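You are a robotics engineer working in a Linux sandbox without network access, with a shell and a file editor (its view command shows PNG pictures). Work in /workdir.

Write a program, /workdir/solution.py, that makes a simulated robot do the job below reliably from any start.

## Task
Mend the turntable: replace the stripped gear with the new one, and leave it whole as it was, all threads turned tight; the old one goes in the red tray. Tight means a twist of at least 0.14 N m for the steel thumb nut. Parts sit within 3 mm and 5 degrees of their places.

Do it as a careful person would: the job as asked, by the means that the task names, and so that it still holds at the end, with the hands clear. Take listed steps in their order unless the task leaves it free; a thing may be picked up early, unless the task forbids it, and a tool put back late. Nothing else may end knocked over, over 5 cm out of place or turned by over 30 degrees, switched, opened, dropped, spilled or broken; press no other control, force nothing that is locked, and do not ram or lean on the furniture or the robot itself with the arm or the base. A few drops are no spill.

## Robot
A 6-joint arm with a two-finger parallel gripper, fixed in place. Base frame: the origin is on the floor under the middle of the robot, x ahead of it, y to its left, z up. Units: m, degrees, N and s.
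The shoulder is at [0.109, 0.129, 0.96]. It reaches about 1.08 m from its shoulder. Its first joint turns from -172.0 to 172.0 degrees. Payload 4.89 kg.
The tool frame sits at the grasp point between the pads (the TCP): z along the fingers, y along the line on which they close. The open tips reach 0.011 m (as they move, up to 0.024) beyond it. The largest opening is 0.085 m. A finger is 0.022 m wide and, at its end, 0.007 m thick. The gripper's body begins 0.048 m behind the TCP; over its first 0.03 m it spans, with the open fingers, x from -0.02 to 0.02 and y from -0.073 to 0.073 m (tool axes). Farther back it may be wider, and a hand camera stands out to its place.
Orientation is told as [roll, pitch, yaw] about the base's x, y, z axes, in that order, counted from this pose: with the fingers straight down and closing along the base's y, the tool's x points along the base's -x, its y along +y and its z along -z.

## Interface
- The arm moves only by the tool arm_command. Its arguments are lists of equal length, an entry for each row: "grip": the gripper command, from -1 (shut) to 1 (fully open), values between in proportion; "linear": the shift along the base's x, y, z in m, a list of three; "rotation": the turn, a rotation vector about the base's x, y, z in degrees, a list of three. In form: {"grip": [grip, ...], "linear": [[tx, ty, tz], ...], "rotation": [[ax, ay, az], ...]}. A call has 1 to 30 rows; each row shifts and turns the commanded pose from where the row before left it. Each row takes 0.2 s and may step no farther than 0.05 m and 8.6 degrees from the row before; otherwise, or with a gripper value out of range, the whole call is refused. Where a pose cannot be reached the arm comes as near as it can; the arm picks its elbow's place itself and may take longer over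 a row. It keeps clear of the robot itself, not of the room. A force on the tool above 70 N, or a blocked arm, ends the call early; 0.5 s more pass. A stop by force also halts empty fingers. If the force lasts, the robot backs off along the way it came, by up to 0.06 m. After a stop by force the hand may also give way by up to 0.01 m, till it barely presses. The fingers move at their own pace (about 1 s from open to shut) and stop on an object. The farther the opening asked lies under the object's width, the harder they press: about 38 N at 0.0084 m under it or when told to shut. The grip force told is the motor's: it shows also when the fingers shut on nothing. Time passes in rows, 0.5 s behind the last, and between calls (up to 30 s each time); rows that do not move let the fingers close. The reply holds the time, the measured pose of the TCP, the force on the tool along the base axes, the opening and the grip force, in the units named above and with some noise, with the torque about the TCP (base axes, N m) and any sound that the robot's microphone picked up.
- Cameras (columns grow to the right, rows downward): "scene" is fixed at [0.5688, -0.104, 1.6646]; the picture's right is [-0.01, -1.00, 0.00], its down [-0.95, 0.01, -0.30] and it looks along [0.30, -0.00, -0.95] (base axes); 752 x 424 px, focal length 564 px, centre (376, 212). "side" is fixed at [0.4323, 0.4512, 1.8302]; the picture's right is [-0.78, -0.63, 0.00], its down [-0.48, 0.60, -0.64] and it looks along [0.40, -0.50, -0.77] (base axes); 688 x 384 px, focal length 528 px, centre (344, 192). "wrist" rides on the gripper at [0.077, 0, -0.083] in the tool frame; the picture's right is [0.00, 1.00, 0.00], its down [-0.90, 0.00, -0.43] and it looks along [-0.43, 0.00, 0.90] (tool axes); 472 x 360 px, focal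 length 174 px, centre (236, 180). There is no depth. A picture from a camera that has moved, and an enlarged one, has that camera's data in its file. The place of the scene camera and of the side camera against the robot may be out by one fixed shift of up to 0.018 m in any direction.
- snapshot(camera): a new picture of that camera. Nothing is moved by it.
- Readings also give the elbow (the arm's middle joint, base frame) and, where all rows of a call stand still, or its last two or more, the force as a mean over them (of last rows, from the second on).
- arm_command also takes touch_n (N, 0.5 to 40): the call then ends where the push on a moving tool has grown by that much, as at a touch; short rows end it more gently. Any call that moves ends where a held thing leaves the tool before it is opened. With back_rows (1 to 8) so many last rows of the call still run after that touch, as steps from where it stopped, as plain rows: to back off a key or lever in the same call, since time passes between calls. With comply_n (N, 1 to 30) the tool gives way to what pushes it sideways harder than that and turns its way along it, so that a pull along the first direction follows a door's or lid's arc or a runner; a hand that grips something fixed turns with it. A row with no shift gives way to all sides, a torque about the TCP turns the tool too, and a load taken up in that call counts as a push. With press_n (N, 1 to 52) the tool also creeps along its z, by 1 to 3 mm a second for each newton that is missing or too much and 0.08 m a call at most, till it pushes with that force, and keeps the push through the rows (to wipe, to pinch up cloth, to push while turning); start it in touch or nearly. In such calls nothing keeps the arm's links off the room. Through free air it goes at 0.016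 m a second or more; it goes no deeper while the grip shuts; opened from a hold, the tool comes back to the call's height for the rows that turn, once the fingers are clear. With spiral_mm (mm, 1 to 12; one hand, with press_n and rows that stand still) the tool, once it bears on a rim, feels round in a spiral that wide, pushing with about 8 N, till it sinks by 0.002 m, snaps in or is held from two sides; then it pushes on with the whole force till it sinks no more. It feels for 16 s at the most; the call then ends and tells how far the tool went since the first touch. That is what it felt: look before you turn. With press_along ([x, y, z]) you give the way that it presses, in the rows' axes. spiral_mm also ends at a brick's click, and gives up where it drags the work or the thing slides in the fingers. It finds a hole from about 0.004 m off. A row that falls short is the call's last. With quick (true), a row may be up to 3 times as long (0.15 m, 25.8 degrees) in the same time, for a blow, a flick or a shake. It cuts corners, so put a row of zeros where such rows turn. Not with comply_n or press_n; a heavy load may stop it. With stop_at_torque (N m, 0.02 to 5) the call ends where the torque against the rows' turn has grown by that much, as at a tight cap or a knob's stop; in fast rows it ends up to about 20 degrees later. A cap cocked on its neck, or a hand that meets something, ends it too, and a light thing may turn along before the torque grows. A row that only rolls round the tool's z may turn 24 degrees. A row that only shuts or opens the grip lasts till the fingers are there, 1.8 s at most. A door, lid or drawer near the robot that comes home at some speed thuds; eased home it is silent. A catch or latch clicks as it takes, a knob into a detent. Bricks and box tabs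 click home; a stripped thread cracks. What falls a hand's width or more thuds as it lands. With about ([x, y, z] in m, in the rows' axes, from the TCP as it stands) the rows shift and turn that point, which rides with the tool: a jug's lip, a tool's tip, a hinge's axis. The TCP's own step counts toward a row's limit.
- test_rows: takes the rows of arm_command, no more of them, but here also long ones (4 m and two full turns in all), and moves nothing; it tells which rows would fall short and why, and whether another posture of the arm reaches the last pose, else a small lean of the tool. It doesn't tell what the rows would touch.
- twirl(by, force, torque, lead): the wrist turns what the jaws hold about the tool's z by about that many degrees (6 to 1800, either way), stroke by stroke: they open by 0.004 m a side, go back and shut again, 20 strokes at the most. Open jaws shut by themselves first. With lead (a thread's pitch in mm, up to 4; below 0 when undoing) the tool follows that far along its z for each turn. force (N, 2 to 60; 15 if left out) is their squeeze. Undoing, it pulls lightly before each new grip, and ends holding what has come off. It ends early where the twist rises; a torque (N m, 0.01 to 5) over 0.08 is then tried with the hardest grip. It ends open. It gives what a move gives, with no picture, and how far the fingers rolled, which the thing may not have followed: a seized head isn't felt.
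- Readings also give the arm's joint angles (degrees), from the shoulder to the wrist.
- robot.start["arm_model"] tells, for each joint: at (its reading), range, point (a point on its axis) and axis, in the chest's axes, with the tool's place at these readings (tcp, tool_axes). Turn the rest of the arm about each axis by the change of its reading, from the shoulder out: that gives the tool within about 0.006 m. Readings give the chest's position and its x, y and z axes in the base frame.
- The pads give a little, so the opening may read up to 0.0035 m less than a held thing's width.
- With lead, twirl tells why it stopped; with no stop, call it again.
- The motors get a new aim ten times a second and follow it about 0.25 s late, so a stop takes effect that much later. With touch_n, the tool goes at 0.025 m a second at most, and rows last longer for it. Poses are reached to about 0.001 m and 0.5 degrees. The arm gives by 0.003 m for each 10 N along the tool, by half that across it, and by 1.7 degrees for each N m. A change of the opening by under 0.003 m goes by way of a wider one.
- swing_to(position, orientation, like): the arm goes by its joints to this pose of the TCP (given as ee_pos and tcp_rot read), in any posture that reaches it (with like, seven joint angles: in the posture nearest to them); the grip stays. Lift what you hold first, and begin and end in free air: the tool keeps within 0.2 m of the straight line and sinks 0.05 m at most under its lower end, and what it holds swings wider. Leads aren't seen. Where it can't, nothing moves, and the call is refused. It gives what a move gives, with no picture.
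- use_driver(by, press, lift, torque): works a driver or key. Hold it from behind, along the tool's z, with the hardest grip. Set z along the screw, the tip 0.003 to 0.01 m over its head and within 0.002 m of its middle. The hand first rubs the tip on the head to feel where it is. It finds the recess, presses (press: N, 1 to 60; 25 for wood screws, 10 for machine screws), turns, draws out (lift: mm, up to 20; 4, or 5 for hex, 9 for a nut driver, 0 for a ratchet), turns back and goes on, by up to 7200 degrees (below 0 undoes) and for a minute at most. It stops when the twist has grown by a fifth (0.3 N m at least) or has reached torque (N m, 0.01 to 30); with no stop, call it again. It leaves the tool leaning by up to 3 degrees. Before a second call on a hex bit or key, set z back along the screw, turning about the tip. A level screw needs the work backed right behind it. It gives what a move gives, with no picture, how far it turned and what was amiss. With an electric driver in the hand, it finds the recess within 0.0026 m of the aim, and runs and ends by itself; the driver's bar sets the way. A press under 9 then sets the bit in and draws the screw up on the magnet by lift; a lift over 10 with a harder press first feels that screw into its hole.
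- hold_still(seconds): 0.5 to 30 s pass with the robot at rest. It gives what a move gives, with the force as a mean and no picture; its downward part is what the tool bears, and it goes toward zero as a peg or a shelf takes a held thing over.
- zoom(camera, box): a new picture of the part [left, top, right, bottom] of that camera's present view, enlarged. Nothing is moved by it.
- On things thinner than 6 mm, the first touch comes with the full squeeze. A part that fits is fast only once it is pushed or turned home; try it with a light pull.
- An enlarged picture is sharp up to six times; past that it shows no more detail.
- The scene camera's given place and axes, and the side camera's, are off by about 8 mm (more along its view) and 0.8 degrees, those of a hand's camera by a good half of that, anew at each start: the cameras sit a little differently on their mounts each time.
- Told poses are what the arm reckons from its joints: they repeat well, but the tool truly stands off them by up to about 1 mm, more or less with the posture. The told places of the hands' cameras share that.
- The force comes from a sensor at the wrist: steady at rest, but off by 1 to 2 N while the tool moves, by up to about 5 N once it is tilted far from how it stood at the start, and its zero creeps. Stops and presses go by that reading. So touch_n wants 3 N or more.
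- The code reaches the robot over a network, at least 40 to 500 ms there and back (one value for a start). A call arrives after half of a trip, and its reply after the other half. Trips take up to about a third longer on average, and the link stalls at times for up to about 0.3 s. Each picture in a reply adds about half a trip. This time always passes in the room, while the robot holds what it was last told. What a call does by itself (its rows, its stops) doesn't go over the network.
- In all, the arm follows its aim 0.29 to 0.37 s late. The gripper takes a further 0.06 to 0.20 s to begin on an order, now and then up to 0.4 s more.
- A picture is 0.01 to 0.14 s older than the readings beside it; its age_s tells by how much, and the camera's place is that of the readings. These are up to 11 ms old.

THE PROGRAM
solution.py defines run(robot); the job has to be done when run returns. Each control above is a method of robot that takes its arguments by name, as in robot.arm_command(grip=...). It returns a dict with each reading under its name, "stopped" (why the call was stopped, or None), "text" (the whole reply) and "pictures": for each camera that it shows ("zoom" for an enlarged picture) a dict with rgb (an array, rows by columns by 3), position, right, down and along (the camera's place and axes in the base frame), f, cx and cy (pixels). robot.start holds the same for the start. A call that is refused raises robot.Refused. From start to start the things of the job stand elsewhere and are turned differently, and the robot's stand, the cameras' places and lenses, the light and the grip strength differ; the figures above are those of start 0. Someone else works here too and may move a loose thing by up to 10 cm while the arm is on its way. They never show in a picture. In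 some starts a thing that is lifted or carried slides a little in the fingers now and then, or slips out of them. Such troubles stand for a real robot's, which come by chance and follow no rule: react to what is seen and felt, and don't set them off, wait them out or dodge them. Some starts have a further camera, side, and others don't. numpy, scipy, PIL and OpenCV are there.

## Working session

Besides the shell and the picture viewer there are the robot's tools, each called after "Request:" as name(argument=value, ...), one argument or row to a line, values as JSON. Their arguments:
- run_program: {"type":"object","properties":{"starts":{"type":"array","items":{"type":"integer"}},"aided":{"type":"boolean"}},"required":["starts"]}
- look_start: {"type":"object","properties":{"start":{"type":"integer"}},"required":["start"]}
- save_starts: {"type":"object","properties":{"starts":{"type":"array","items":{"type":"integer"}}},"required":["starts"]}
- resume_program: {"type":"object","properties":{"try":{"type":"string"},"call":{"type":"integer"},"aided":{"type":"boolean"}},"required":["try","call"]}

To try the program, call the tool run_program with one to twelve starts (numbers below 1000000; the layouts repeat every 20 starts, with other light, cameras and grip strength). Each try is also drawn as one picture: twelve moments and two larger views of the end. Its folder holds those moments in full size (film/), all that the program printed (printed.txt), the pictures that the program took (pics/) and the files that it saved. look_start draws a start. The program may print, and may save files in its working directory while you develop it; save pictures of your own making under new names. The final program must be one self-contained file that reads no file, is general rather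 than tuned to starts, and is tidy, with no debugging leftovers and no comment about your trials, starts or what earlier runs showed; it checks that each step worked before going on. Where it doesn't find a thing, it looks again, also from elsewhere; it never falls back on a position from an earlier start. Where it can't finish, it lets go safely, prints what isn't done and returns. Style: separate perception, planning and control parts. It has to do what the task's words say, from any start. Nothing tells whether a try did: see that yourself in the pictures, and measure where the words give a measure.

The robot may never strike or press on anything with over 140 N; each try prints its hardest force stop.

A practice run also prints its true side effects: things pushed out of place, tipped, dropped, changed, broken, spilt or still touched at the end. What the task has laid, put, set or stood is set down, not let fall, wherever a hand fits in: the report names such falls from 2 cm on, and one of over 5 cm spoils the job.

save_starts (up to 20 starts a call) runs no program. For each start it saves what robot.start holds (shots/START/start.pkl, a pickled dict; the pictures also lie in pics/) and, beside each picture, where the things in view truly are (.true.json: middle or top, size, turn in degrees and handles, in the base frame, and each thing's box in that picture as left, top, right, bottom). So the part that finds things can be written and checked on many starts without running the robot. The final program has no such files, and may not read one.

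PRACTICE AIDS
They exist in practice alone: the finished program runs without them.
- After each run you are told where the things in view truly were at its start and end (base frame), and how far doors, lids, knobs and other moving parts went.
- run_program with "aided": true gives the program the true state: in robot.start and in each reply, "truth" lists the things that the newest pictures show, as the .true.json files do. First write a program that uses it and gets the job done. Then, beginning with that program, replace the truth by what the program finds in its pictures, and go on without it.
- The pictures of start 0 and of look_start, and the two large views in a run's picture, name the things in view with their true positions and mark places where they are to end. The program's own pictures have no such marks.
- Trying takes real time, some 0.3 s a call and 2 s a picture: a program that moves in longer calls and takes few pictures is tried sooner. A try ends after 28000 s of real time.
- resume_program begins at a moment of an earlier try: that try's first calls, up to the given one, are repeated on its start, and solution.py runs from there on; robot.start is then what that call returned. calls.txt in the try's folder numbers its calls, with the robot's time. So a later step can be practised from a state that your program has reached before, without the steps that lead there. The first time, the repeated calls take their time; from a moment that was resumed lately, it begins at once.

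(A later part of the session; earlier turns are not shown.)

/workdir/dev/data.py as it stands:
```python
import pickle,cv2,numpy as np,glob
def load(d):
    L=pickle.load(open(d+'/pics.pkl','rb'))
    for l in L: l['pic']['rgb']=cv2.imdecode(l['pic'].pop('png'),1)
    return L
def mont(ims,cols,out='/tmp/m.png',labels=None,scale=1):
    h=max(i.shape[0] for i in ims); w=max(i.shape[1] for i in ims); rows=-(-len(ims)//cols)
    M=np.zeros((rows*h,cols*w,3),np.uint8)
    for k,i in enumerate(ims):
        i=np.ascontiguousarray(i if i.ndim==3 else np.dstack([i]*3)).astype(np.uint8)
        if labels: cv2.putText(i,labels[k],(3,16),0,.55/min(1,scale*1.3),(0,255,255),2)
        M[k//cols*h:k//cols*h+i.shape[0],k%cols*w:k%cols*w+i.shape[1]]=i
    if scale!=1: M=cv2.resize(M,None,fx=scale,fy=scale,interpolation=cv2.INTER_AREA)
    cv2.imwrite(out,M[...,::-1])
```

```bash
cd /workdir; cat dev/src/4_planning.py
```

```text
# ---------------------------------------------------------------- planning

MAP_CELLS = 1100
FINGER_SPARE = 14 * MM      # how much wider than the part the fingers open
TIP_GAP = 1.3 * MM          # how far the finger tips stay off what lies under the gripped band
HOVER = 125 * MM            # the TCP's height over the bench for a close look
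CARRY_GAP, CARRY_FLOOR = 14 * MM, 20 * MM
MOST_LEAN, MOST_PITCH = 62.0, 25.0


class Bench:
    """What is where on the bench, and height maps of it with cells of 1 mm."""

    def __init__(self, base):
        self.z = base.at[2]
        self.corner = base.at[:2] - MAP_CELLS * MM / 2
        self.poses = {BASE: base}
        self.mounted = list(TAKING_APART)
        self.reserved = {}
        self.unknown = np.zeros((MAP_CELLS, MAP_CELLS), np.float32)

    def pose_of(self, thing):
        return self.poses[BASE] @ thing.seat if thing in self.mounted else self.poses.get(thing)

    def solids(self, without=None):
        return [(thing.shape, self.pose_of(thing)) for thing in (*self.poses, *self.mounted) if thing is not without]

    def forget(self, thing):
        self.poses.pop(thing, None)
        self.mounted = [part for part in self.mounted if part is not thing]

    def set_height(self, z):
        self.poses = {thing: pose.shifted(UP * (z - self.z)) for thing, pose in self.poses.items()}
        self.z = z

    def cells(self, points):
        return np.rint((points[..., :2] - self.corner) / MM).astype(np.int32).clip(0, MAP_CELLS - 1)

    def height(self, relief, points):
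        """The height that a map gives under each point."""
        cells = self.cells(points)
        return self.z + relief[cells[..., 1], cells[..., 0]]

    def relief(self, solids, margin):
        relief = np.zeros_like(self.unknown)
        for hull in sorted((pose.out(hull) for shape, pose in solids for hull in shape.hulls),
                           key=lambda hull: hull[:, 2].max()):
            cv2.fillConvexPoly(relief, cv2.convexHull(self.cells(hull)), hull[:, 2].max() - self.z)
        return widened(relief, margin)

    def map_unknown(self, views):
        """Maps how high other things may stand: space is free where bare bench shows through it."""
        ticks, levels = np.arange(2.5, MAP_CELLS, 5) * MM, np.arange(0, 0.26, 0.015)
        z, y, x = np.meshgrid(levels + self.z, ticks + self.corner[1], ticks + self.corner[0], indexing='ij')
        free = np.zeros(z.shape, bool)
        for view in views:
            bare = bare_bench(view, self.poses[BASE])
            bare |= view.covered_by(self.solids()) & ~view.covered_by(view.screens)
            pixels = view.project(np.stack([x, y, z], axis=-1))
            framed = view.frames(pixels)
            column, row = np.rint(pixels[framed]).astype(int).T
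            free[framed] |= bare[row, column]
        free[-1] = True
        heights = cv2.morphologyEx(levels[free.argmax(axis=0)].astype(np.float32), cv2.MORPH_OPEN, np.ones((2, 2)))
        self.unknown = cv2.resize(heights, self.unknown.shape, interpolation=cv2.INTER_NEAREST)

    def patches(self, thing, centre, radius, half_side=30 * MM):
        """Squares of the bench round a place, each with the heights at which the thing may rest there."""
        relief = self.relief(self.solids(thing), half_side)
        for shift in grid(radius, 2 * half_side):
            middle = at_height(centre + shift, self.z)
            if np.linalg.norm(shift) <= radius + half_side / 2:
                top = self.height(relief, middle) - self.z
                yield middle, half_side, np.linspace(0, top, math.ceil(top / (9 * MM)) + 1)

    def has_room_for(self, thing, pose):
        """Whether the thing could be there, without being inside the bench or another thing."""
        points = pose.out(thing.shape.points)
        inside = points[:, 2] < self.z - 5 * MM
        for shape, place in self.solids(thing):
            inside |= shape.gap_to(place.into(points)) < 0.8 * MM
        return inside.mean() < 0.45


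def widened(relief, margin):
    return cv2.dilate(relief, cv2.getStructuringElement(cv2.MORPH_ELLIPSE, (2 * round(margin / MM) + 1,) * 2))


class Reach:
    """Which tool poses the arm can take."""

    def __init__(self, start):
        self.shoulder = np.add(start['chest position'], start['arm_model']['point'][0])

    def heading(self, point):
        """The first joint's angle that brings the wrist to a point."""
        distance = max(apart(point, self.shoulder), WRIST_ASIDE)
        return bearing(point - self.shoulder) - math.degrees(math.asin(WRIST_ASIDE / distance))

    def wrist(self, tool):
        """The middles of the three wrist joints, from the tool back; None if the pose is out of reach."""
        last = tool.out(-UP * WRIST_TO_TCP)
        aside = turn('z', self.heading(last))[:, 1]
        link = unit(np.cross(tool.axes[:, 2], aside))
        joints = np.array([last, last - WRIST_LINK * link, last - WRIST_LINK * link - WRIST_ASIDE * aside])
        stretch = np.linalg.norm(joints[2] - self.shoulder)
        untwisted = -tool.axes[:, 0] @ link > math.cos(math.radians(166))
        return joints if 0.25 < stretch < UPPER_ARM_AND_FOREARM - 6 * MM and untwisted else None

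    def twist_and_lean(self, tool):
        """A tool's axes as a turn about the upright, within the last joint's range, and a lean after it."""
        axis = np.cross(-UP, tool.axes[:, 2])
        lean = unit(axis) * math.acos(np.clip(-tool.axes[2, 2], -1, 1))
        yaw = Pose(tool.at, Rotation.from_rotvec(-lean).as_matrix() @ tool.axes).yaw
        heading = self.heading(tool.at)
        return heading + wrap(yaw - heading), lean


def lean_of(tool):
    return 180.0 - tool.tilt


def fingers_down(at, yaw):
    return Pose(at, turn('z', yaw) @ FINGERS_DOWN)


@dataclass
class Transfer:
    """A way to move a part: where the tool takes it, how it sits in the hand, where it is to end."""
    pick: Pose
    grip: Pose
    target: Pose


class Planner:
    """Plans for moving one thing among all the others as they stand now."""

    def __init__(self, bench, reach, thing=None):
        self.bench, self.reach, self.thing = bench, reach, thing
        self.tight = bench.relief(bench.solids(thing), 2 * MM)
        self.roomy = widened(self.tight, 10 * MM)
        self.usual_yaw = bench.poses[BASE].yaw + 180.0

    def depth(self, relief, points):
        """How far the points would have to rise to be clear of a height map."""
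        return np.max(self.bench.height(relief, points) - points[:, 2])

    def awkwardness(self, tool, width):
        """A cost of the hand being there; infinite if it cannot be."""
        joints = self.reach.wrist(tool)
        if joints is None or self.reach.wrist(Pose(at_height(tool.at, self.bench.z + HOVER), tool.axes)) is None:
            return math.inf
        fingers = tool.out(finger_points(width))
        bulk = np.vstack([tool.out(CAMERA_BODY), joints - UP * WRIST_RADIUS])
        if self.depth(self.tight, fingers) > -0.5 * MM or self.depth(self.roomy, bulk) > -4 * MM:
            return math.inf
        points = np.vstack([fingers, bulk])
        in_unknown = np.clip(self.bench.height(self.bench.unknown, points) - points[:, 2], 0, 30 * MM) / (30 * MM)
        near_things = self.bench.height(self.roomy, fingers) > fingers[:, 2]
        yaw, _ = self.reach.twist_and_lean(tool)
        return (100 * in_unknown.mean() + 30 * near_things.mean() + lean_of(tool) / 10
                + abs(wrap(yaw - self.usual_yaw)) / 60)

    def grasps(self, pose, most_pitch):
        """The (cost, tool pose) of the ways to grip the part where it is, cheapest first."""
        part, options = self.thing, []
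        if part.long:
            frames = [pose.axes @ turn('z', spin) for spin in (0, 180)]
        else:
            level = turn('z', bearing(pose.axes[:, 2]) if pose.tilt > 1 else self.usual_yaw) @ turn('y', pose.tilt)
            frames = [level @ turn('z', spin) for spin in range(0, 360, 15 if pose.tilt < 45 or pose.tilt > 135 else 180)]
        for frame, pitch in itertools.product(frames, range(-180, 180, 5)):
            axes = frame @ turn('y', pitch) @ FINGERS_DOWN
            if abs(pitch) <= most_pitch and -axes[2, 2] > math.cos(math.radians(MOST_LEAN)):
                tool = self._grasp(pose, axes, pitch)
                cost = math.inf if tool is None else self.awkwardness(tool, part.width) + abs(pitch) / 4
                if cost < math.inf:
                    options.append((cost, tool))
        return sorted(options, key=lambda option: option[0])

    def _grasp(self, pose, axes, pitch):
        """The tool with these axes, as deep round the part's band as there is room; None if it hardly holds."""
        part, (low, high) = self.thing, self.thing.band
        cos, sin = math.cos(math.radians(pitch)), math.sin(math.radians(pitch))
        beyond = TIP_GAP + PAD_HALF * (abs(cos) + abs(sin))
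        level = low + beyond if cos > 0.3 else high - beyond if cos < -0.3 else (low + high) / 2
        tip = tip_reach(part.width)
        tool = Pose(pose.out(UP * level) - axes[:, 2] * (tip - PAD_HALF), axes)
        tool = tool.shifted(UP * max(0.0, self.depth(self.tight, tool.out(finger_points(part.width))) + MM))
        x, _, z = tool.into(pose.out(np.outer(np.arange(low, high, 0.5 * MM), UP))).T
        between_pads = (np.abs(x) < PAD_HALF) & (z < tip) & (z > tip - 35 * MM)
        return tool if between_pads.sum() * 0.5 * MM >= 4 * MM else None

    def transfer(self, pose, targets, most_pitch):
        """The cheapest way from a pose to one of the (cost, pose) targets; None if there is none."""
        best, least = None, math.inf
        for cost, pick in self.grasps(pose, most_pitch):
            grip = pick.inverse() @ pose
            for extra, target in targets:
                put = target @ grip.inverse()
                if cost + extra < least and lean_of(put) <= MOST_LEAN:
                    total = cost + extra + self.awkwardness(put, self.thing.width)
                    if total < least:
                        best, least = Transfer(pick, grip, target), total
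        return best

    def turnings(self, place, period):
        """A place turned about the upright by all multiples of the period, with a cost for the turn."""
        turns = sorted(wrap(np.arange(0, 360, period or 15)), key=abs)
        return [(abs(angle) / 45, Pose(place.at, turn('z', angle) @ place.axes)) for angle in turns]

    def free_spots(self, size, near):
        """Bare places in reach for a rectangle that lies along the base, nearest first."""
        bench, base = self.bench, self.bench.poses[BASE]
        others = [(part.shape, pose) for part, pose in bench.reserved.items() if part is not self.thing]
        taken = np.maximum.reduce([self.roomy, bench.relief(others, 12 * MM), widened(bench.unknown, 22 * MM)])
        along, across = (np.linspace(-side / 2, side / 2, math.ceil(side / (8 * MM)) + 1) for side in size)
        footprint = np.array(list(itertools.product(along, across, [0.0]))) @ base.axes.T
        spots = at_height(base.at, bench.z) + grid(0.42, 10 * MM) @ base.axes.T
        spots = spots[np.all(bench.height(taken, spots[:, None] + footprint) <= bench.z + MM, axis=1)]
        spots = [spot for spot in spots if self.reach.wrist(fingers_down(spot + UP * 0.17, self.usual_yaw)) is not None]
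        return sorted(spots, key=lambda spot: apart(spot, near))

    def parking_place(self, near):
        """An upright place on the bench with room for the part and the fingers round it."""
        spots = self.free_spots(self.thing.shape.size[:2] + (10 * MM, 50 * MM), near)
        if not spots:
            raise Trouble(f'there is no free place on the bench for the {self.thing.name}')
        return Pose(spots[0], self.bench.poses[BASE].axes)

    def righting(self, pose):
        """A transfer that brings a part that is not upright, or not to be gripped squarely, a step nearer to it."""
        part = self.thing
        if pose.tilt < 45:
            place = self.parking_place(pose.at)
            return self.transfer(pose, self.turnings(place, 180 if part.long else 0), MOST_LEAN)
        if part.long:
            return None
        spots = self._scattered(self.free_spots((2 * part.shape.radius + 40 * MM,) * 2, pose.at))
        return self._turn_over(pose, spots) or self._lay_ready(pose, spots)

    def _turn_over(self, pose, spots):
        tilt = 0.0 if pose.tilt < 135 else self.thing.lying
        return self.transfer(pose, [(apart(spot, pose.at) * 10, self._resting(spot, yaw, tilt, pose))
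                                    for spot in spots for yaw in range(0, 360, 30)], 180)

    def _lay_ready(self, pose, spots):
        """Moves the part, lying as it is, to where the hand has room to turn it over."""
        tilt = self.thing.lying if pose.tilt < 135 else 180.0
        for spot, yaw in itertools.product(spots, (90, -90, 60, -60, 120, -120)):
            target = self._resting(spot, yaw, tilt, pose)
            if self._turn_over(target, spots):
                transfer = self.transfer(pose, self.turnings(target, 0 if tilt == 180 else 360), 180)
                if transfer:
                    return transfer
        return None

    def _resting(self, spot, yaw, tilt, pose):
        """The part on the bench, tilted toward the yaw, and turned about its own axis as it is in 'pose'."""
        own = (turn('z', bearing(pose.axes[:, 2])) @ turn('y', pose.tilt)).T @ pose.axes
        origin = Pose(np.zeros(3), turn('z', yaw) @ turn('y', tilt) @ own)
        shape = self.thing.shape
        return origin.shifted(spot - at_height(origin.out(shape.middle), shape.lowest(origin)))

    @staticmethod
    def _scattered(spots, spacing=50 * MM, most=10):
        chosen = []
        for spot in spots:
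            if len(chosen) < most and all(apart(spot, other) > spacing for other in chosen):
                chosen.append(spot)
        return chosen

    def viewpoints(self, points, height, count):
        """Tool poses, turned well apart, from which the hand's camera sees the points."""
        middle = at_height(points.mean(axis=0), self.bench.z + height)
        inward = unit(at_height(self.reach.shoulder - middle, 0))
        options = []
        for yaw, back in itertools.product(self.usual_yaw + np.arange(0, 360, 30), np.arange(0, 0.2, 0.03)):
            tool = fingers_down(middle + back * inward, yaw)
            hidden = hand(FULL_OPENING).hides(tool.into(points), CAMERA_MOUNT.at).mean()
            options.append((self.awkwardness(tool, FULL_OPENING) + 100 * back + 12 * hidden, yaw, tool))
        chosen = []
        for cost, yaw, tool in sorted(options, key=lambda option: option[0]):
            if cost < math.inf and all(abs(wrap(yaw - tool.yaw)) > 75 for tool in chosen):
                chosen.append(tool)
        return chosen[:count]

    def route(self, start, end, points):
        """Tool poses from one to another that keep the points, which ride with the tool, over everything."""
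        (yaw, lean), (end_yaw, end_lean) = self.reach.twist_and_lean(start), self.reach.twist_and_lean(end)
        turning = abs(end_yaw - yaw) + math.degrees(np.linalg.norm(end_lean - lean))
        count = math.ceil(max(apart(start.at, end.at) / (22 * MM), turning / 8.2, 1))
        poses = [Pose(start.at + share * (end.at - start.at),
                      Rotation.from_rotvec(lean + share * (end_lean - lean)).as_matrix()
                      @ turn('z', yaw + share * (end_yaw - yaw)) @ FINGERS_DOWN)
                 for share in np.linspace(0, 1, count + 1)]
        others = np.clip(self.bench.unknown, CARRY_FLOOR, 45 * MM)
        relief = widened(np.maximum(self.tight, others), 12 * MM)
        least = [pose.at[2] + self.depth(relief, pose.out(points)) + CARRY_GAP for pose in poses]
        least = np.r_[start.at[2], maximum_filter1d(least, 3), end.at[2]]
        heights = np.minimum(np.maximum.accumulate(least), np.maximum.accumulate(least[::-1])[::-1])
        return [Pose(at_height(pose.at, z), pose.axes) for pose, z in zip(poses, heights[1:-1])]


@functools.lru_cache(maxsize=None)
def finger_points(width):
    """Points of the gripper, both shut on a part this wide and open round it."""
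    return np.vstack([hand(width).points, hand(min(width + FINGER_SPARE, FULL_OPENING)).points])
```

```bash
cd /workdir; cat dev/aided1.py
```

```text
import math, pickle, time
import numpy as np, cv2
from scipy.spatial.transform import Rotation
from dataclasses import dataclass
UP=np.array([0,0,1.]); DOWN_POSE=np.diag([-1.,1,-1])
def tip_reach(w): return math.sqrt(0.0575**2-(w/2-0.0055)**2)-0.0326
def spin(yaw): return Rotation.from_euler('z',yaw,degrees=True)
def tool_turn(yaw,lean=0): return spin(yaw)*Rotation.from_euler('y',-lean,degrees=True)
def wrap(a): return (a+180)%360-180
@dataclass(frozen=True)
class Part:
    name:str; true:str; along:float; seat:float; height:float; grip:float; bite:float
DECK=Part('deck','turntable deck',.0374,.064,.014,.030,.0015)
DISC=Part('disc','blue index disc',.0374,.056,.008,.049,.0012)
MOTOR=Part('motor','turntable motor',-.0496,.031,.050,.024,.029)
NUTA=Part('nutA','steel thumb nut',.0925,.050,.011,.022,.0015)
NUTB=Part('nutB','steel thumb nut',-.0925,.050,.011,.022,.0015)
PLATE=Part('plate','aluminium bearing plate',-.0005,.042,.008,.056,.0012)
BRASS=Part('brass','brass step gear',-.0256,.021,.019,.035,.010)
BLACK=Part('black','black step gear',.0034,.012,.028,.043,.010)
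OLD=Part('old','stripped gear',.0374,.012,.062,.012,.016)
NEW=Part('new','new gear',.0374,.012,.062,.012,.016)
class Dropped(Exception): pass
class Trouble(Exception): pass
LOG=open('log.txt','w'); PICS=[]
def log(*a): print(*a,file=LOG); LOG.flush()
STD=('time','ee_pos','tcp_rot','ft_force','moment','gripper_width','gripper_force','joint angles','elbow','chest position','chest axes',"joints allow a turn about the tool's z of")
class Arm:
    def __init__(s,robot):
        s.robot=robot; s.state=robot.start; s.jaws=1.0; s.held=None; s.anchor()
    def anchor(s): s.aim,s.aim_rot,s.n=s.pos,s.rot,1
    @property
    def pos(s): return np.array(s.state['ee_pos'])
    @property
    def rot(s): return Rotation.from_euler('xyz',s.state['tcp_rot'],degrees=True)
    @property
    def yaw(s): return s.aim_rot.as_euler('xyz',degrees=True)[2]
    def send(s,shift,turn,n,still=0,free=True,**o):
        f=np.arange(n+1)[:,None]/n
        lin=np.r_[np.diff(np.round(f*shift,4),axis=0),np.zeros((still,3))].round(4); rot=np.r_[np.diff(np.round(f*turn,1),axis=0),np.zeros((still,3))].round(1)
        for k in range(0,len(lin),30):
            L,R=lin[k:k+30],rot[k:k+30]; p0=s.aim
            s.state=r=s.robot.arm_command(grip=[s.jaws]*len(L),linear=L.tolist(),rotation=R.tolist(),**o)
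            s.aim=p0+L.sum(0)
            for t in R: s.aim_rot=Rotation.from_rotvec(t,degrees=True)*s.aim_rot
            er=(s.rot*s.aim_rot.inv()).as_rotvec(degrees=True); e=s.pos-s.aim
            log('   t',r['time'],len(L),'d',np.round(L.sum(0)*1e3,1),'err',np.round(e*1e3,1),np.round(er,1),r['ee_pos'],r['tcp_rot'],'F',r['ft_force'],'Mz',r['moment'][2],'w',r['gripper_width'],o or '',[l for l in r['text'].split('\n') if l.split(':')[0] not in STD] or '')
            if r['stopped'] and 'touch_n' in o and not R.any():
                u=shift/np.linalg.norm(shift); s.aim=s.aim+u*(e@u); s.n=min(s.n,2)
            elif r['stopped'] or 'press_n' in o or np.linalg.norm(e)>.005: s.anchor()
            elif free and np.linalg.norm(L.sum(0))>.008:
                s.n=min(s.n+1,4); s.aim=s.aim+e/s.n; s.aim_rot=Rotation.from_rotvec(er/s.n,degrees=True)*s.aim_rot
            if s.held is not None and r['gripper_width']<s.held-0.004: s.held=None; raise Dropped(r['stopped'])
            if r['stopped']: break
        return r['stopped']
    def move(s,pos=None,rot=None,step=.045,still=0,**o):
        d=np.zeros(3) if pos is None else pos-s.aim
        t=np.zeros(3) if rot is None else (rot*s.aim_rot.inv()).as_rotvec(degrees=True)
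        if abs(s.state['joint angles'][-1]-t[2])>176:
            s.roll(-np.sign(t[2])*180); return s.move(pos,rot,step,still,**o)
        n=max(1,math.ceil(np.linalg.norm(d)/step),math.ceil(np.linalg.norm(t)/8.3))
        return s.send(d,t,n,still,**o)
    settle=move
    def roll(s,a,rise=0,**o): return s.send(UP*rise,UP*a,max(1,math.ceil(abs(a)/23.5)),**o)
    def open(s,w): s.held=None; s.jaws=min(1,w/.0425-1); s.move()
    def shut(s): s.jaws=-1; s.move(); return s.state['gripper_width']
    def weigh(s): s.move(still=2); return s.state['mean force'][2]
A=math.radians(25.5); CAM=np.column_stack([[0,1,0],[-math.cos(A),0,-math.sin(A)],[-math.sin(A),0,math.cos(A)]])
class Job:
    def __init__(s,robot):
        s.robot=robot; s.arm=Arm(robot); s.T=robot.start['truth']; s.place={}; s.z0=.74; s.known={}
    def shot(s,tag,centre=None,half=.05):
        a=s.arm
        if centre is None: r=s.robot.snapshot(camera='wrist'); p=r['pictures']['wrist']
        else:
            R=a.rot.as_matrix()@DOWN_POSE; c=a.pos+R@[.077,0,-.083]; d=(centre-c)@(R@CAM)
            u,v=236+173.7*d[0]/d[2],180+173.7*d[1]/d[2]; h=int(min(236,max(40,173.7*half/d[2]))); k=int(h*360/472)
            u=int(np.clip(u,h,472-h)); v=int(np.clip(v,k,360-k))
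            r=s.robot.zoom(camera='wrist',box=[u-h,v-k,u+h,v+k]); p=r['pictures']['zoom']
        s.T=r['truth']; q={k:v for k,v in p.items() if k!='rgb'}; q['png']=cv2.imencode('.png',p['rgb'])[1]
        PICS.append(dict(tag=tag,pic=q,pos=r.get('ee_pos',a.state['ee_pos']),rot=r.get('tcp_rot',a.state['tcp_rot']),fresh='ee_pos' in r,w=a.state['gripper_width'],truth=s.T,centre=centre,half=half,z0=s.z0,off=getattr(s,'off',None),time=r.get('time')))
        for t in s.T:
            if t['name'] in('new gear','red tray','turntable base','wooden motor rest') and ('top' in t)==(t['name']=='red tray') and not (t['name']=='new gear' and s.known.get('touched')):
                v=np.array(t.get('centre',t.get('top')))
                if np.linalg.norm(s.known.setdefault(t['name'],v)-v)>.0015: print('MOVED',t['name'],np.round(v-s.known[t['name']],3),tag,a.state['time'],a.state['ee_pos']); s.known[t['name']]=v
    def true(s,name,near=None):
        c=[t for t in s.T if t['name']==name]
        if not c: return None
        return min(c,key=lambda t: 0 if near is None else np.linalg.norm(np.array(t.get('centre',t.get('top')))[:2]-near[:2]))
    def seat(s,p): return s.B+[0,p.along,p.seat]
    def travel(s,xy,rot,z):
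        a=s.arm
        if a.pos[2]<z-.012: a.move(np.r_[a.aim[:2],z],step=.02 if a.held else .045)
        return a.move(np.r_[xy[:2],z],rot,step=.03 if a.held else .045)
    def hang(s,p,rot):
        d=rot.apply(-UP); c=-d[2]
        return UP*(p.bite+.011*(c+math.sqrt(max(0,1-c*c))))-d*(tip_reach(p.grip)-.011)
    def far(s,xy,always=False):
        r=math.hypot(xy[0]-.06,xy[1]); az=math.degrees(math.atan2(xy[1],xy[0]-.06))
        return tool_turn(az,float(np.clip((r-.89)*330,0,25)))
    def rel(s,p,tag):
        t=s.true(p.true,s.arm.pos)
        if t is None: log('  rel',p.name,tag,'unseen'); return None
        v=np.array(t['centre'])-UP*(p.height/2+.74-s.z0)+s.off-s.arm.pos
        log('  rel',p.name,tag,np.round(v*1e3,1),t['yaw'],t['tilt'])
        return v,t['tilt']
    def grasp(s,p,foot,rot,loose):
        a=s.arm; s.off=s.hang(p,rot)
        for k in range(4):
            a.jaws=(p.grip+.014)/.0425-1
            s.travel(foot+s.off,rot,s.z0+.122)
            s.shot('base' if not loose else 'hover '+p.name,foot if loose else s.B+[0,p.along*.3+.02,.01],(.13 if p in(DECK,PLATE) else .06) if loose else .15)
            if loose:
                t=s.true(p.true,foot)
                if t is None: s.shot('search '+p.name); t=s.true(p.true,foot)
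                if t is None: raise Trouble('lost '+p.name)
                if t['tilt']>8: raise Trouble(f'{p.name} lies {t}')
                new=np.r_[t['centre'][:2],foot[2]]
                if np.linalg.norm(new-foot)>.002:
                    print('ELSEWHERE',p.name,np.round(new-foot,3),t['yaw'],a.state['time']); foot=new; s.shot('search '+p.name)
                    if p is NEW: rot=s.far(foot); s.off=s.hang(p,rot)
                    if p in(DECK,PLATE): rot=spin(t['yaw'] if t['yaw']<0 else t['yaw']-180)
                    continue
            tcp=foot+s.off
            a.settle(tcp+UP*(p.height-p.bite+.006),rot)
            if a.move(tcp,step=.005,touch_n=6): print('BUMP',p.name); continue
            pass
            s.shot('around '+p.name,foot+UP*p.height/2,.045); v=s.rel(p,'around')
            if v is None or np.linalg.norm(v[0][:2])>.003: print('GONE',p.name,a.state['time']); continue
            if p is NEW: s.known['touched']=1
            w=a.shut()
            if abs(w-p.grip)<.004: a.held=w; s.off=np.r_[s.off[:2],a.pos[2]-foot[2]]; return
            print('WIDTH',p.name,w); a.open(p.grip+.014)
        raise Trouble('no grasp '+p.name)
    def lift(s,p,clear):
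        a=s.arm
        if a.move(np.r_[a.aim[:2],clear+s.off[2]],step=.008): print('LIFT stop',p.name)
    def carry(s,p,foot,rot,z):
        a=s.arm; s.travel(foot+s.off,rot,z+s.off[2])
        s.shot('held '+p.name,a.pos-s.off+UP*p.height/2,.045); v=s.rel(p,'held')
        if v is not None and (np.linalg.norm(v[0])>.0023 or v[1]>2): print('SLID',p.name,np.round(v[0]*1e3,1),v[1],a.state['time']); return False
        return True
    def put(s,p,foot,rot,above=.010):
        a=s.arm; a.settle(foot+s.off+UP*above,rot,step=.02)
        st=a.move(foot+s.off-UP*.006,step=.0015,touch_n=4); log('  put',p.name,round((a.pos-foot-s.off)[2]*1e3,1),st)
        s.place[p]=np.r_[(a.pos-s.off)[:2],foot[2]]; a.open(p.grip+.014)
        a.move(np.r_[a.aim[:2],s.z0+.122]); s.shot('parked '+p.name,foot,.13 if p in(DECK,PLATE) else .06); log('  ',s.true(p.true,foot))
    def insert(s,p,foot,rot,entry):
        a=s.arm; tcp=foot+s.off
        a.settle(tcp+UP*(entry+.004),rot,step=.02)
        for k in range(4):
            a.move(np.r_[a.aim[:2],tcp[2]-.003],step=.002,touch_n=5); left=a.pos[2]-tcp[2]; log('  fit',p.name,round(left*1e3,1))
            if left<.0012: return True
            a.move(still=2,press_n=8,spiral_mm=3,press_along=[0,0,-1]); left=a.pos[2]-tcp[2]; log('  spiral',p.name,round(left*1e3,1),np.round((a.pos-tcp)[:2]*1e3,1))
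            if left<.0012: a.move(np.r_[tcp[:2],a.aim[2]],rot); return True
        return False
    def wind(s,sign):
        a=s.arm; a.roll(a.state['joint angles'][-1]-sign*168)
    def threaded(s,zero):
        a=s.arm; p=a.aim; a.move(p+UP*.0025,step=.001,still=3); f=a.state['mean force'][2]-zero; log('  pull',round(f,1))
        if f<-2.5: a.move(p); return True
        return False
    def undo(s,p):
        a=s.arm; foot=s.seat(p); s.off=s.hang(p,spin(0)); a.jaws=(p.grip+.012)/.0425-1
        s.travel(foot,spin(-90),s.z0+.122); s.shot('base',s.B+[0,p.along*.3+.02,.01],.15)
        s.wind(1); rot=spin(a.yaw); zero=a.weigh()
        for k in range(11):
            z=min(k*336/360*.001,.006)
            a.settle(foot+s.off+UP*z,rot,step=.02); w=a.shut()
            a.roll(336,.00093)
            if k>=6 and not s.threaded(zero): a.held=w; log('  free after',k+1); return
            a.open(p.grip+.010); a.roll(-336)
        raise Trouble('nut stuck')
    def tighten(s,p):
        a=s.arm; foot=s.seat(p); rot=spin(a.yaw)
        for k in range(6):
            if k: a.settle(foot+s.off+UP*(.006-k*.00093),rot); a.shut()
            a.roll(-336,-.00093,stop_at_torque=.25)
            if k==0 and not s.threaded(s.zero): print('NOT CAUGHT',p.name)
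            a.open(p.grip+.010)
            if k<5: a.roll(336)
        a.roll(150); a.settle(foot+s.off+UP*.0005,spin(a.yaw))
        for k in range(4):
            a.state=r=s.robot.twirl(by=720,force=30,lead=1.0,torque=.2); log('  twirl',r['time'],r['ee_pos'],[l for l in r['text'].split('\n') if l.split(':')[0] not in STD])
            a.anchor()
            if r['stopped']: break
        a.jaws=(p.grip+.012)/.0425-1; a.move(a.pos+UP*.045); log('  ',s.true(p.true,foot))
    def run(s):
        a=s.arm; m=s.true('turntable motor')['centre']; s.B=B=np.array([round(m[0],2),round(m[1]+.05,2),s.z0])
        a.move(B+[0.0,-.1,.26],spin(0),still=1); s.shot('survey')
        a.move(B+[0.0,.1,.26],spin(0),still=1); s.shot('survey')
        D=s.seat(MOTOR)+UP*.05
        for yaw,x,y,h in[(0,.04,.06,.10),(90,0,-.06,.05),(90,.07,.03,.05),(0,0,0,.045),(-90,.07,-.05,.06),(-90,-.01,.05,.10),(-160,0,0,.05)]:
            R=spin(yaw).as_matrix()@DOWN_POSE; a.move(D-R@[x,y,h],spin(yaw),still=1); s.shot('calib',D,.03)
        a.jaws=-.8; Q=spin(-90); s.travel(B+[-.11,.05,0],Q,s.z0+.122); a.move(B+[-.11,.05,.043]); a.move(B+[-.11,.05,.01],step=.0015,touch_n=4)
        B[2]=s.z0=a.pos[2]-tip_reach(a.state['gripper_width']); log('table',s.z0)
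        spots={DECK:(0,.21),DISC:(-.108,.255),NUTA:(-.108,.145),NUTB:(-.108,.19),PLATE:(-.108,.01),BRASS:(-.108,.315),BLACK:(.09,.17)}
        spots={p:B+[x,y,0] for p,(x,y) in spots.items()}; rest=B+[.125,-.08,.002]; QM=s.far(rest); top=s.z0+.088
        rots={p:Q for p in spots}; rots[MOTOR]=QM; spots[MOTOR]=rest
        def dropped(p,e):
            print('DROPPED',p.name,e,a.state['time'],np.round(a.pos-B,3)); P=a.pos; a.open(p.grip+.014); a.move(np.r_[P[:2],s.z0+.2],still=4); s.shot('search '+p.name)
            t=s.true(p.true,P); print('   lies',t and (np.round(np.array(t['centre'])-B,3),t['yaw'],t['tilt']))
            if t is None or t['tilt']>8 or t['foot_top_z'][0]>.7435: raise Trouble('bad drop')
            s.place[p]=np.r_[t['centre'][:2],s.z0]
        for p in(DECK,DISC,MOTOR,NUTA,NUTB,PLATE,BRASS,BLACK,OLD):
            log('== off',p.name,a.state['time']); rot=rots.get(p,Q)
            if p is MOTOR: s.travel(rest+s.hang(p,QM),QM,s.z0+.122); s.shot('rest',rest+UP*.02,.06)
            if p is OLD:
                s.travel(np.array(s.known['red tray']),spin(0),s.z0+.16); s.shot('tray',s.known['red tray'],.13); spots[OLD]=s.known['red tray'].copy()
            for k in range(3):
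                try:
                    if p in s.place: s.grasp(p,s.place[p],rot,True)
                    elif p in(NUTA,NUTB): s.undo(p)
                    else: s.grasp(p,s.seat(p),rot,False)
                    s.lift(p,top if p not in(BRASS,BLACK,OLD) or p is not OLD else s.z0+.072)
                    if p is OLD: s.shot('search tray'); spots[OLD]=s.known['red tray'].copy()
                    s.carry(p,spots[p],rot,top)
                    s.put(p,spots[p],rot,.03 if p is MOTOR else .010); break
                except Dropped as e: dropped(p,e)
        s.place[NEW]=np.r_[s.known['new gear'][:2],s.z0]; rots[NEW]=s.far(s.place[NEW]); spots[NEW]=B+[.09,.09,0]
        entry={NEW:.022,BLACK:.037,BRASS:.028,PLATE:.033,NUTA:.006,NUTB:.006,MOTOR:.02,DISC:.019,DECK:.011}
        for p in(NEW,BLACK,BRASS,PLATE,NUTA,NUTB,MOTOR,DISC,DECK):
            log('== on',p.name,a.state['time']); nut=p in(NUTA,NUTB)
            for k in range(4):
                rot=rots[p] if p is not NEW else s.far(s.place[p])
                try:
                    s.grasp(p,s.place[p],rot,True); rot=a.aim_rot if p is NEW else rot; s.lift(p,top); foot=s.seat(p)+UP*.006*nut; r2=rot
                    if nut: s.travel(foot,rot,top+s.off[2]); s.wind(-1); r2=spin(a.yaw); s.zero=a.weigh()
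                    if s.carry(p,foot,r2,top):
                        if s.insert(p,foot,r2,entry[p]):
                            if nut: s.tighten(p)
                            else: a.open(p.grip+.012); a.move(np.r_[a.aim[:2],s.z0+.122])
                            s.shot('seated '+p.name,s.B+[0,p.along*.3+.02,.01],.15); log('  ',s.true(p.true,foot)); break
                        print('NOFIT',p.name); s.lift(p,top); s.carry(p,foot,r2,top)
                    s.travel(spots[p]+s.off,rot,top+s.off[2]); s.put(p,spots[p],rot,.03 if p is MOTOR else .015)
                except Dropped as e: dropped(p,e)
            else: raise Trouble('gave up '+p.name)
        a.move(B+[-.05,0,.25],spin(0)); s.shot('end')
def run(robot):
    j=Job(robot)
    try: j.run(); print('done',j.arm.state['time'])
    except Trouble as e: print('TROUBLE',e)
    finally: pickle.dump(PICS,open('pics.pkl','wb'))
```

```bash
cd /workdir; cat dev/lib.py; cat /tmp/t5.py; ls /tmp/*.pkl; ls runs | tail -30
```

```text
import sys,glob,pickle,time; sys.path.insert(0,'/workdir/dev')
from data import mont
import data,os
def load(d):
    L=data.load(d); sh=pickle.load(open('/tmp/shifts.pkl','rb')).get(d,0) if os.path.exists('/tmp/shifts.pkl') else 0
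    for l in L: l['z0']=L[-1].get('z0',.74); l['shift']=sh
    return L
for _f in sorted(glob.glob('/workdir/dev/src/*.py')): exec(compile(open(_f).read(),_f,'exec'))
np.set_printoptions(precision=2,suppress=True,linewidth=190)
NAME={'deck':(DECK,'turntable deck'),'disc':(DISC,'blue index disc'),'motor':(MOTOR,'turntable motor'),'nutA':(NUTS[0],'steel thumb nut'),'nutB':(NUTS[1],'steel thumb nut'),
 'plate':(PLATE,'aluminium bearing plate'),'brass':(BRASS_GEAR,'brass step gear'),'black':(BLACK_GEAR,'black step gear'),'old':(OLD_GEAR,'stripped gear'),'new':(NEW_GEAR,'new gear'),
 'base':(BASE,'turntable base'),'rest':(REST,'wooden motor rest'),'tray':(TRAY,'red tray')}
def tool_of(l):
    c=told_camera(l['pic']); return Pose(l['pos'],c.axes@CAMERA_MOUNT.axes.T)
def tpose(l,t): return Pose.upright(np.r_[t['centre'][:2],t['foot_top_z'][0]-.74+l['z0']]+l.get('shift',0),t['yaw']+180)
def truth(l,key,near=None):
    th,n=NAME[key]; c=[t for t in l['truth'] if t['name']==n and 'centre' in t]
    if not c: return None,None
    if near is None: near=l['centre'] if l['centre'] is not None else l['pos']
    t=min(c,key=lambda t:apart(t['centre'],near))
    return tpose(l,t),t
def view_of(l,mount): 
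    T=tool_of(l); return View(l['pic'],T@mount,[(hand(l['w']),T)])
def draw(view,items,scale=2,screens=()):
    im=cv2.resize(view.rgb,None,fx=scale,fy=scale,interpolation=cv2.INTER_CUBIC)
    for shape,pose,col in items:
        _,px,n=view.trace(shape,pose,[*view.screens,*screens])
        for p,m in zip((px+.5)*scale-.5,n):
            t=np.array([-m[1],m[0]])*2.5; cv2.line(im,tuple(np.rint((p-t)*8).astype(int)),tuple(np.rint((p+t)*8).astype(int)),col,1,cv2.LINE_AA,3)
    return im
def cal(L,z=.821):
    C=[l for l in L if l['tag']=='calib']; mount=CAMERA_MOUNT
    X=np.r_[C[0]['centre'][:2],z]; q=np.r_[np.zeros(6),X]
    def M(q): return CAMERA_MOUNT@Pose(q[:3],Rotation.from_rotvec(q[3:6]).as_matrix())
    for half in (.012,.002):
        obs=[]
        for l in C:
            v=view_of(l,mount); g=slide(MOTOR_CAP,Pose(q[6:]),grid(half,.001),[v],.001)[1]; s=fit(MOTOR_CAP,g,[v],slack=ON_A_LEVEL,reach=.002)
            obs.append((l,v.project(s.pose.at),v.pixel_size(s.pose.at),s.share))
        def res(q): return np.concatenate([(view_of(l,M(q)).project(q[6:])-uv)*sc*1e4 for l,uv,sc,_ in obs]+[q[:3]/.005,q[3:6]/.008,[(q[8]-z)/.0001]])
        r=least_squares(res,q,x_scale=1e-3,loss='soft_l1',f_scale=2); q=r.x; mount=M(q)
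    return mount,q,np.sqrt(np.mean(r.fun[:-7]**2))/10,[o[3] for o in obs]
def mount_of(d):
    m=pickle.load(open('/tmp/mounts.pkl','rb'))[d]; return Pose(m[0],m[1])
BYNAME={n:th for th,n in NAME.values()}
def others(l,t):
    out=[]
    for o in l['truth']:
        if o is not t and 'centre' in o and o['name'] in BYNAME and o.get('tilt',0)<6:
            out.append((BYNAME[o['name']].shape,tpose(l,o)))
    return out
def cases(keys,tags,dirs):
    for d in dirs:
        L=load(d); m=mount_of(d)
        for l in L:
            w=l['tag'].split(); key=w[-1]; tag=' '.join(w[:-1])
            if w[0]=='seated' and 'base' in keys: key='base'; tag='seated'
            if key in keys and tag in tags:
                P,t=truth(l,key)
                if t is None or t['tilt']>1: continue
                yield d,l,key,view_of(l,m),P,t,others(l,t)
D13=sorted(glob.glob('runs/013_*')); D14=sorted(glob.glob('runs/014_*'))
exec(open('/workdir/dev/lib.py').read())
for s in range(int(sys.argv[1]),20,2):
    d=pickle.load(open(f'shots/{s}/start.pkl','rb'))
    import json
    tj=json.load(open(glob.glob(f'shots/{s}/pics/*scene.true.json')[0])); tj=tj if isinstance(tj,list) else [v for v in tj.values() if isinstance(v,list) and isinstance(v[0],dict)][0]
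    B=[t for t in tj if t['name']=='turntable base'][0]['centre']
    T=Pose(d['ee_pos'],Rotation.from_euler('xyz',d['tcp_rot'],degrees=True).as_matrix()@FINGERS_DOWN); m=T.inverse()@told_camera(d['pictures']['wrist'])
    t0=time.time(); v=View(d['pictures']['scene'])
    patches=[(np.array([x,y,.74]),.15,(-.05,0,.05)) for x in(.55,.85) for y in(-.45,-.15,.15,.45)]
    R=search(TURNTABLE_OUTLINE,[v],patches,slack=UPRIGHT,step=.006)
    far=[r for r in R if apart(r.pose.at,R[0].pose.at)>.04]
    print(s,round(angle_of(m.axes@CAMERA_MOUNT.axes.T),2),[(((r.pose.at-at_height(B,.74))*1e3).round().tolist(),round(r.pose.yaw),round(float(r.share),2)) for r in R[:1]+[r for r in R if abs(wrap(r.pose.yaw-R[0].pose.yaw))>20][:1]+far[:1]],round(time.time()-t0,1),flush=True)
/tmp/mounts.pkl
/tmp/shifts.pkl
010_start5
010_start6
010_start7
010_start8
010_start9
011_start20
011_start31
012_start22
013_start21
013_start23
013_start24
013_start25
013_start26
013_start27
013_start28
013_start34
013_start36
013_start38
013_start40
013_start42
014_start41
014_start43
014_start44
014_start45
014_start46
014_start49
014_start50
014_start51
014_start52
014_start55
```

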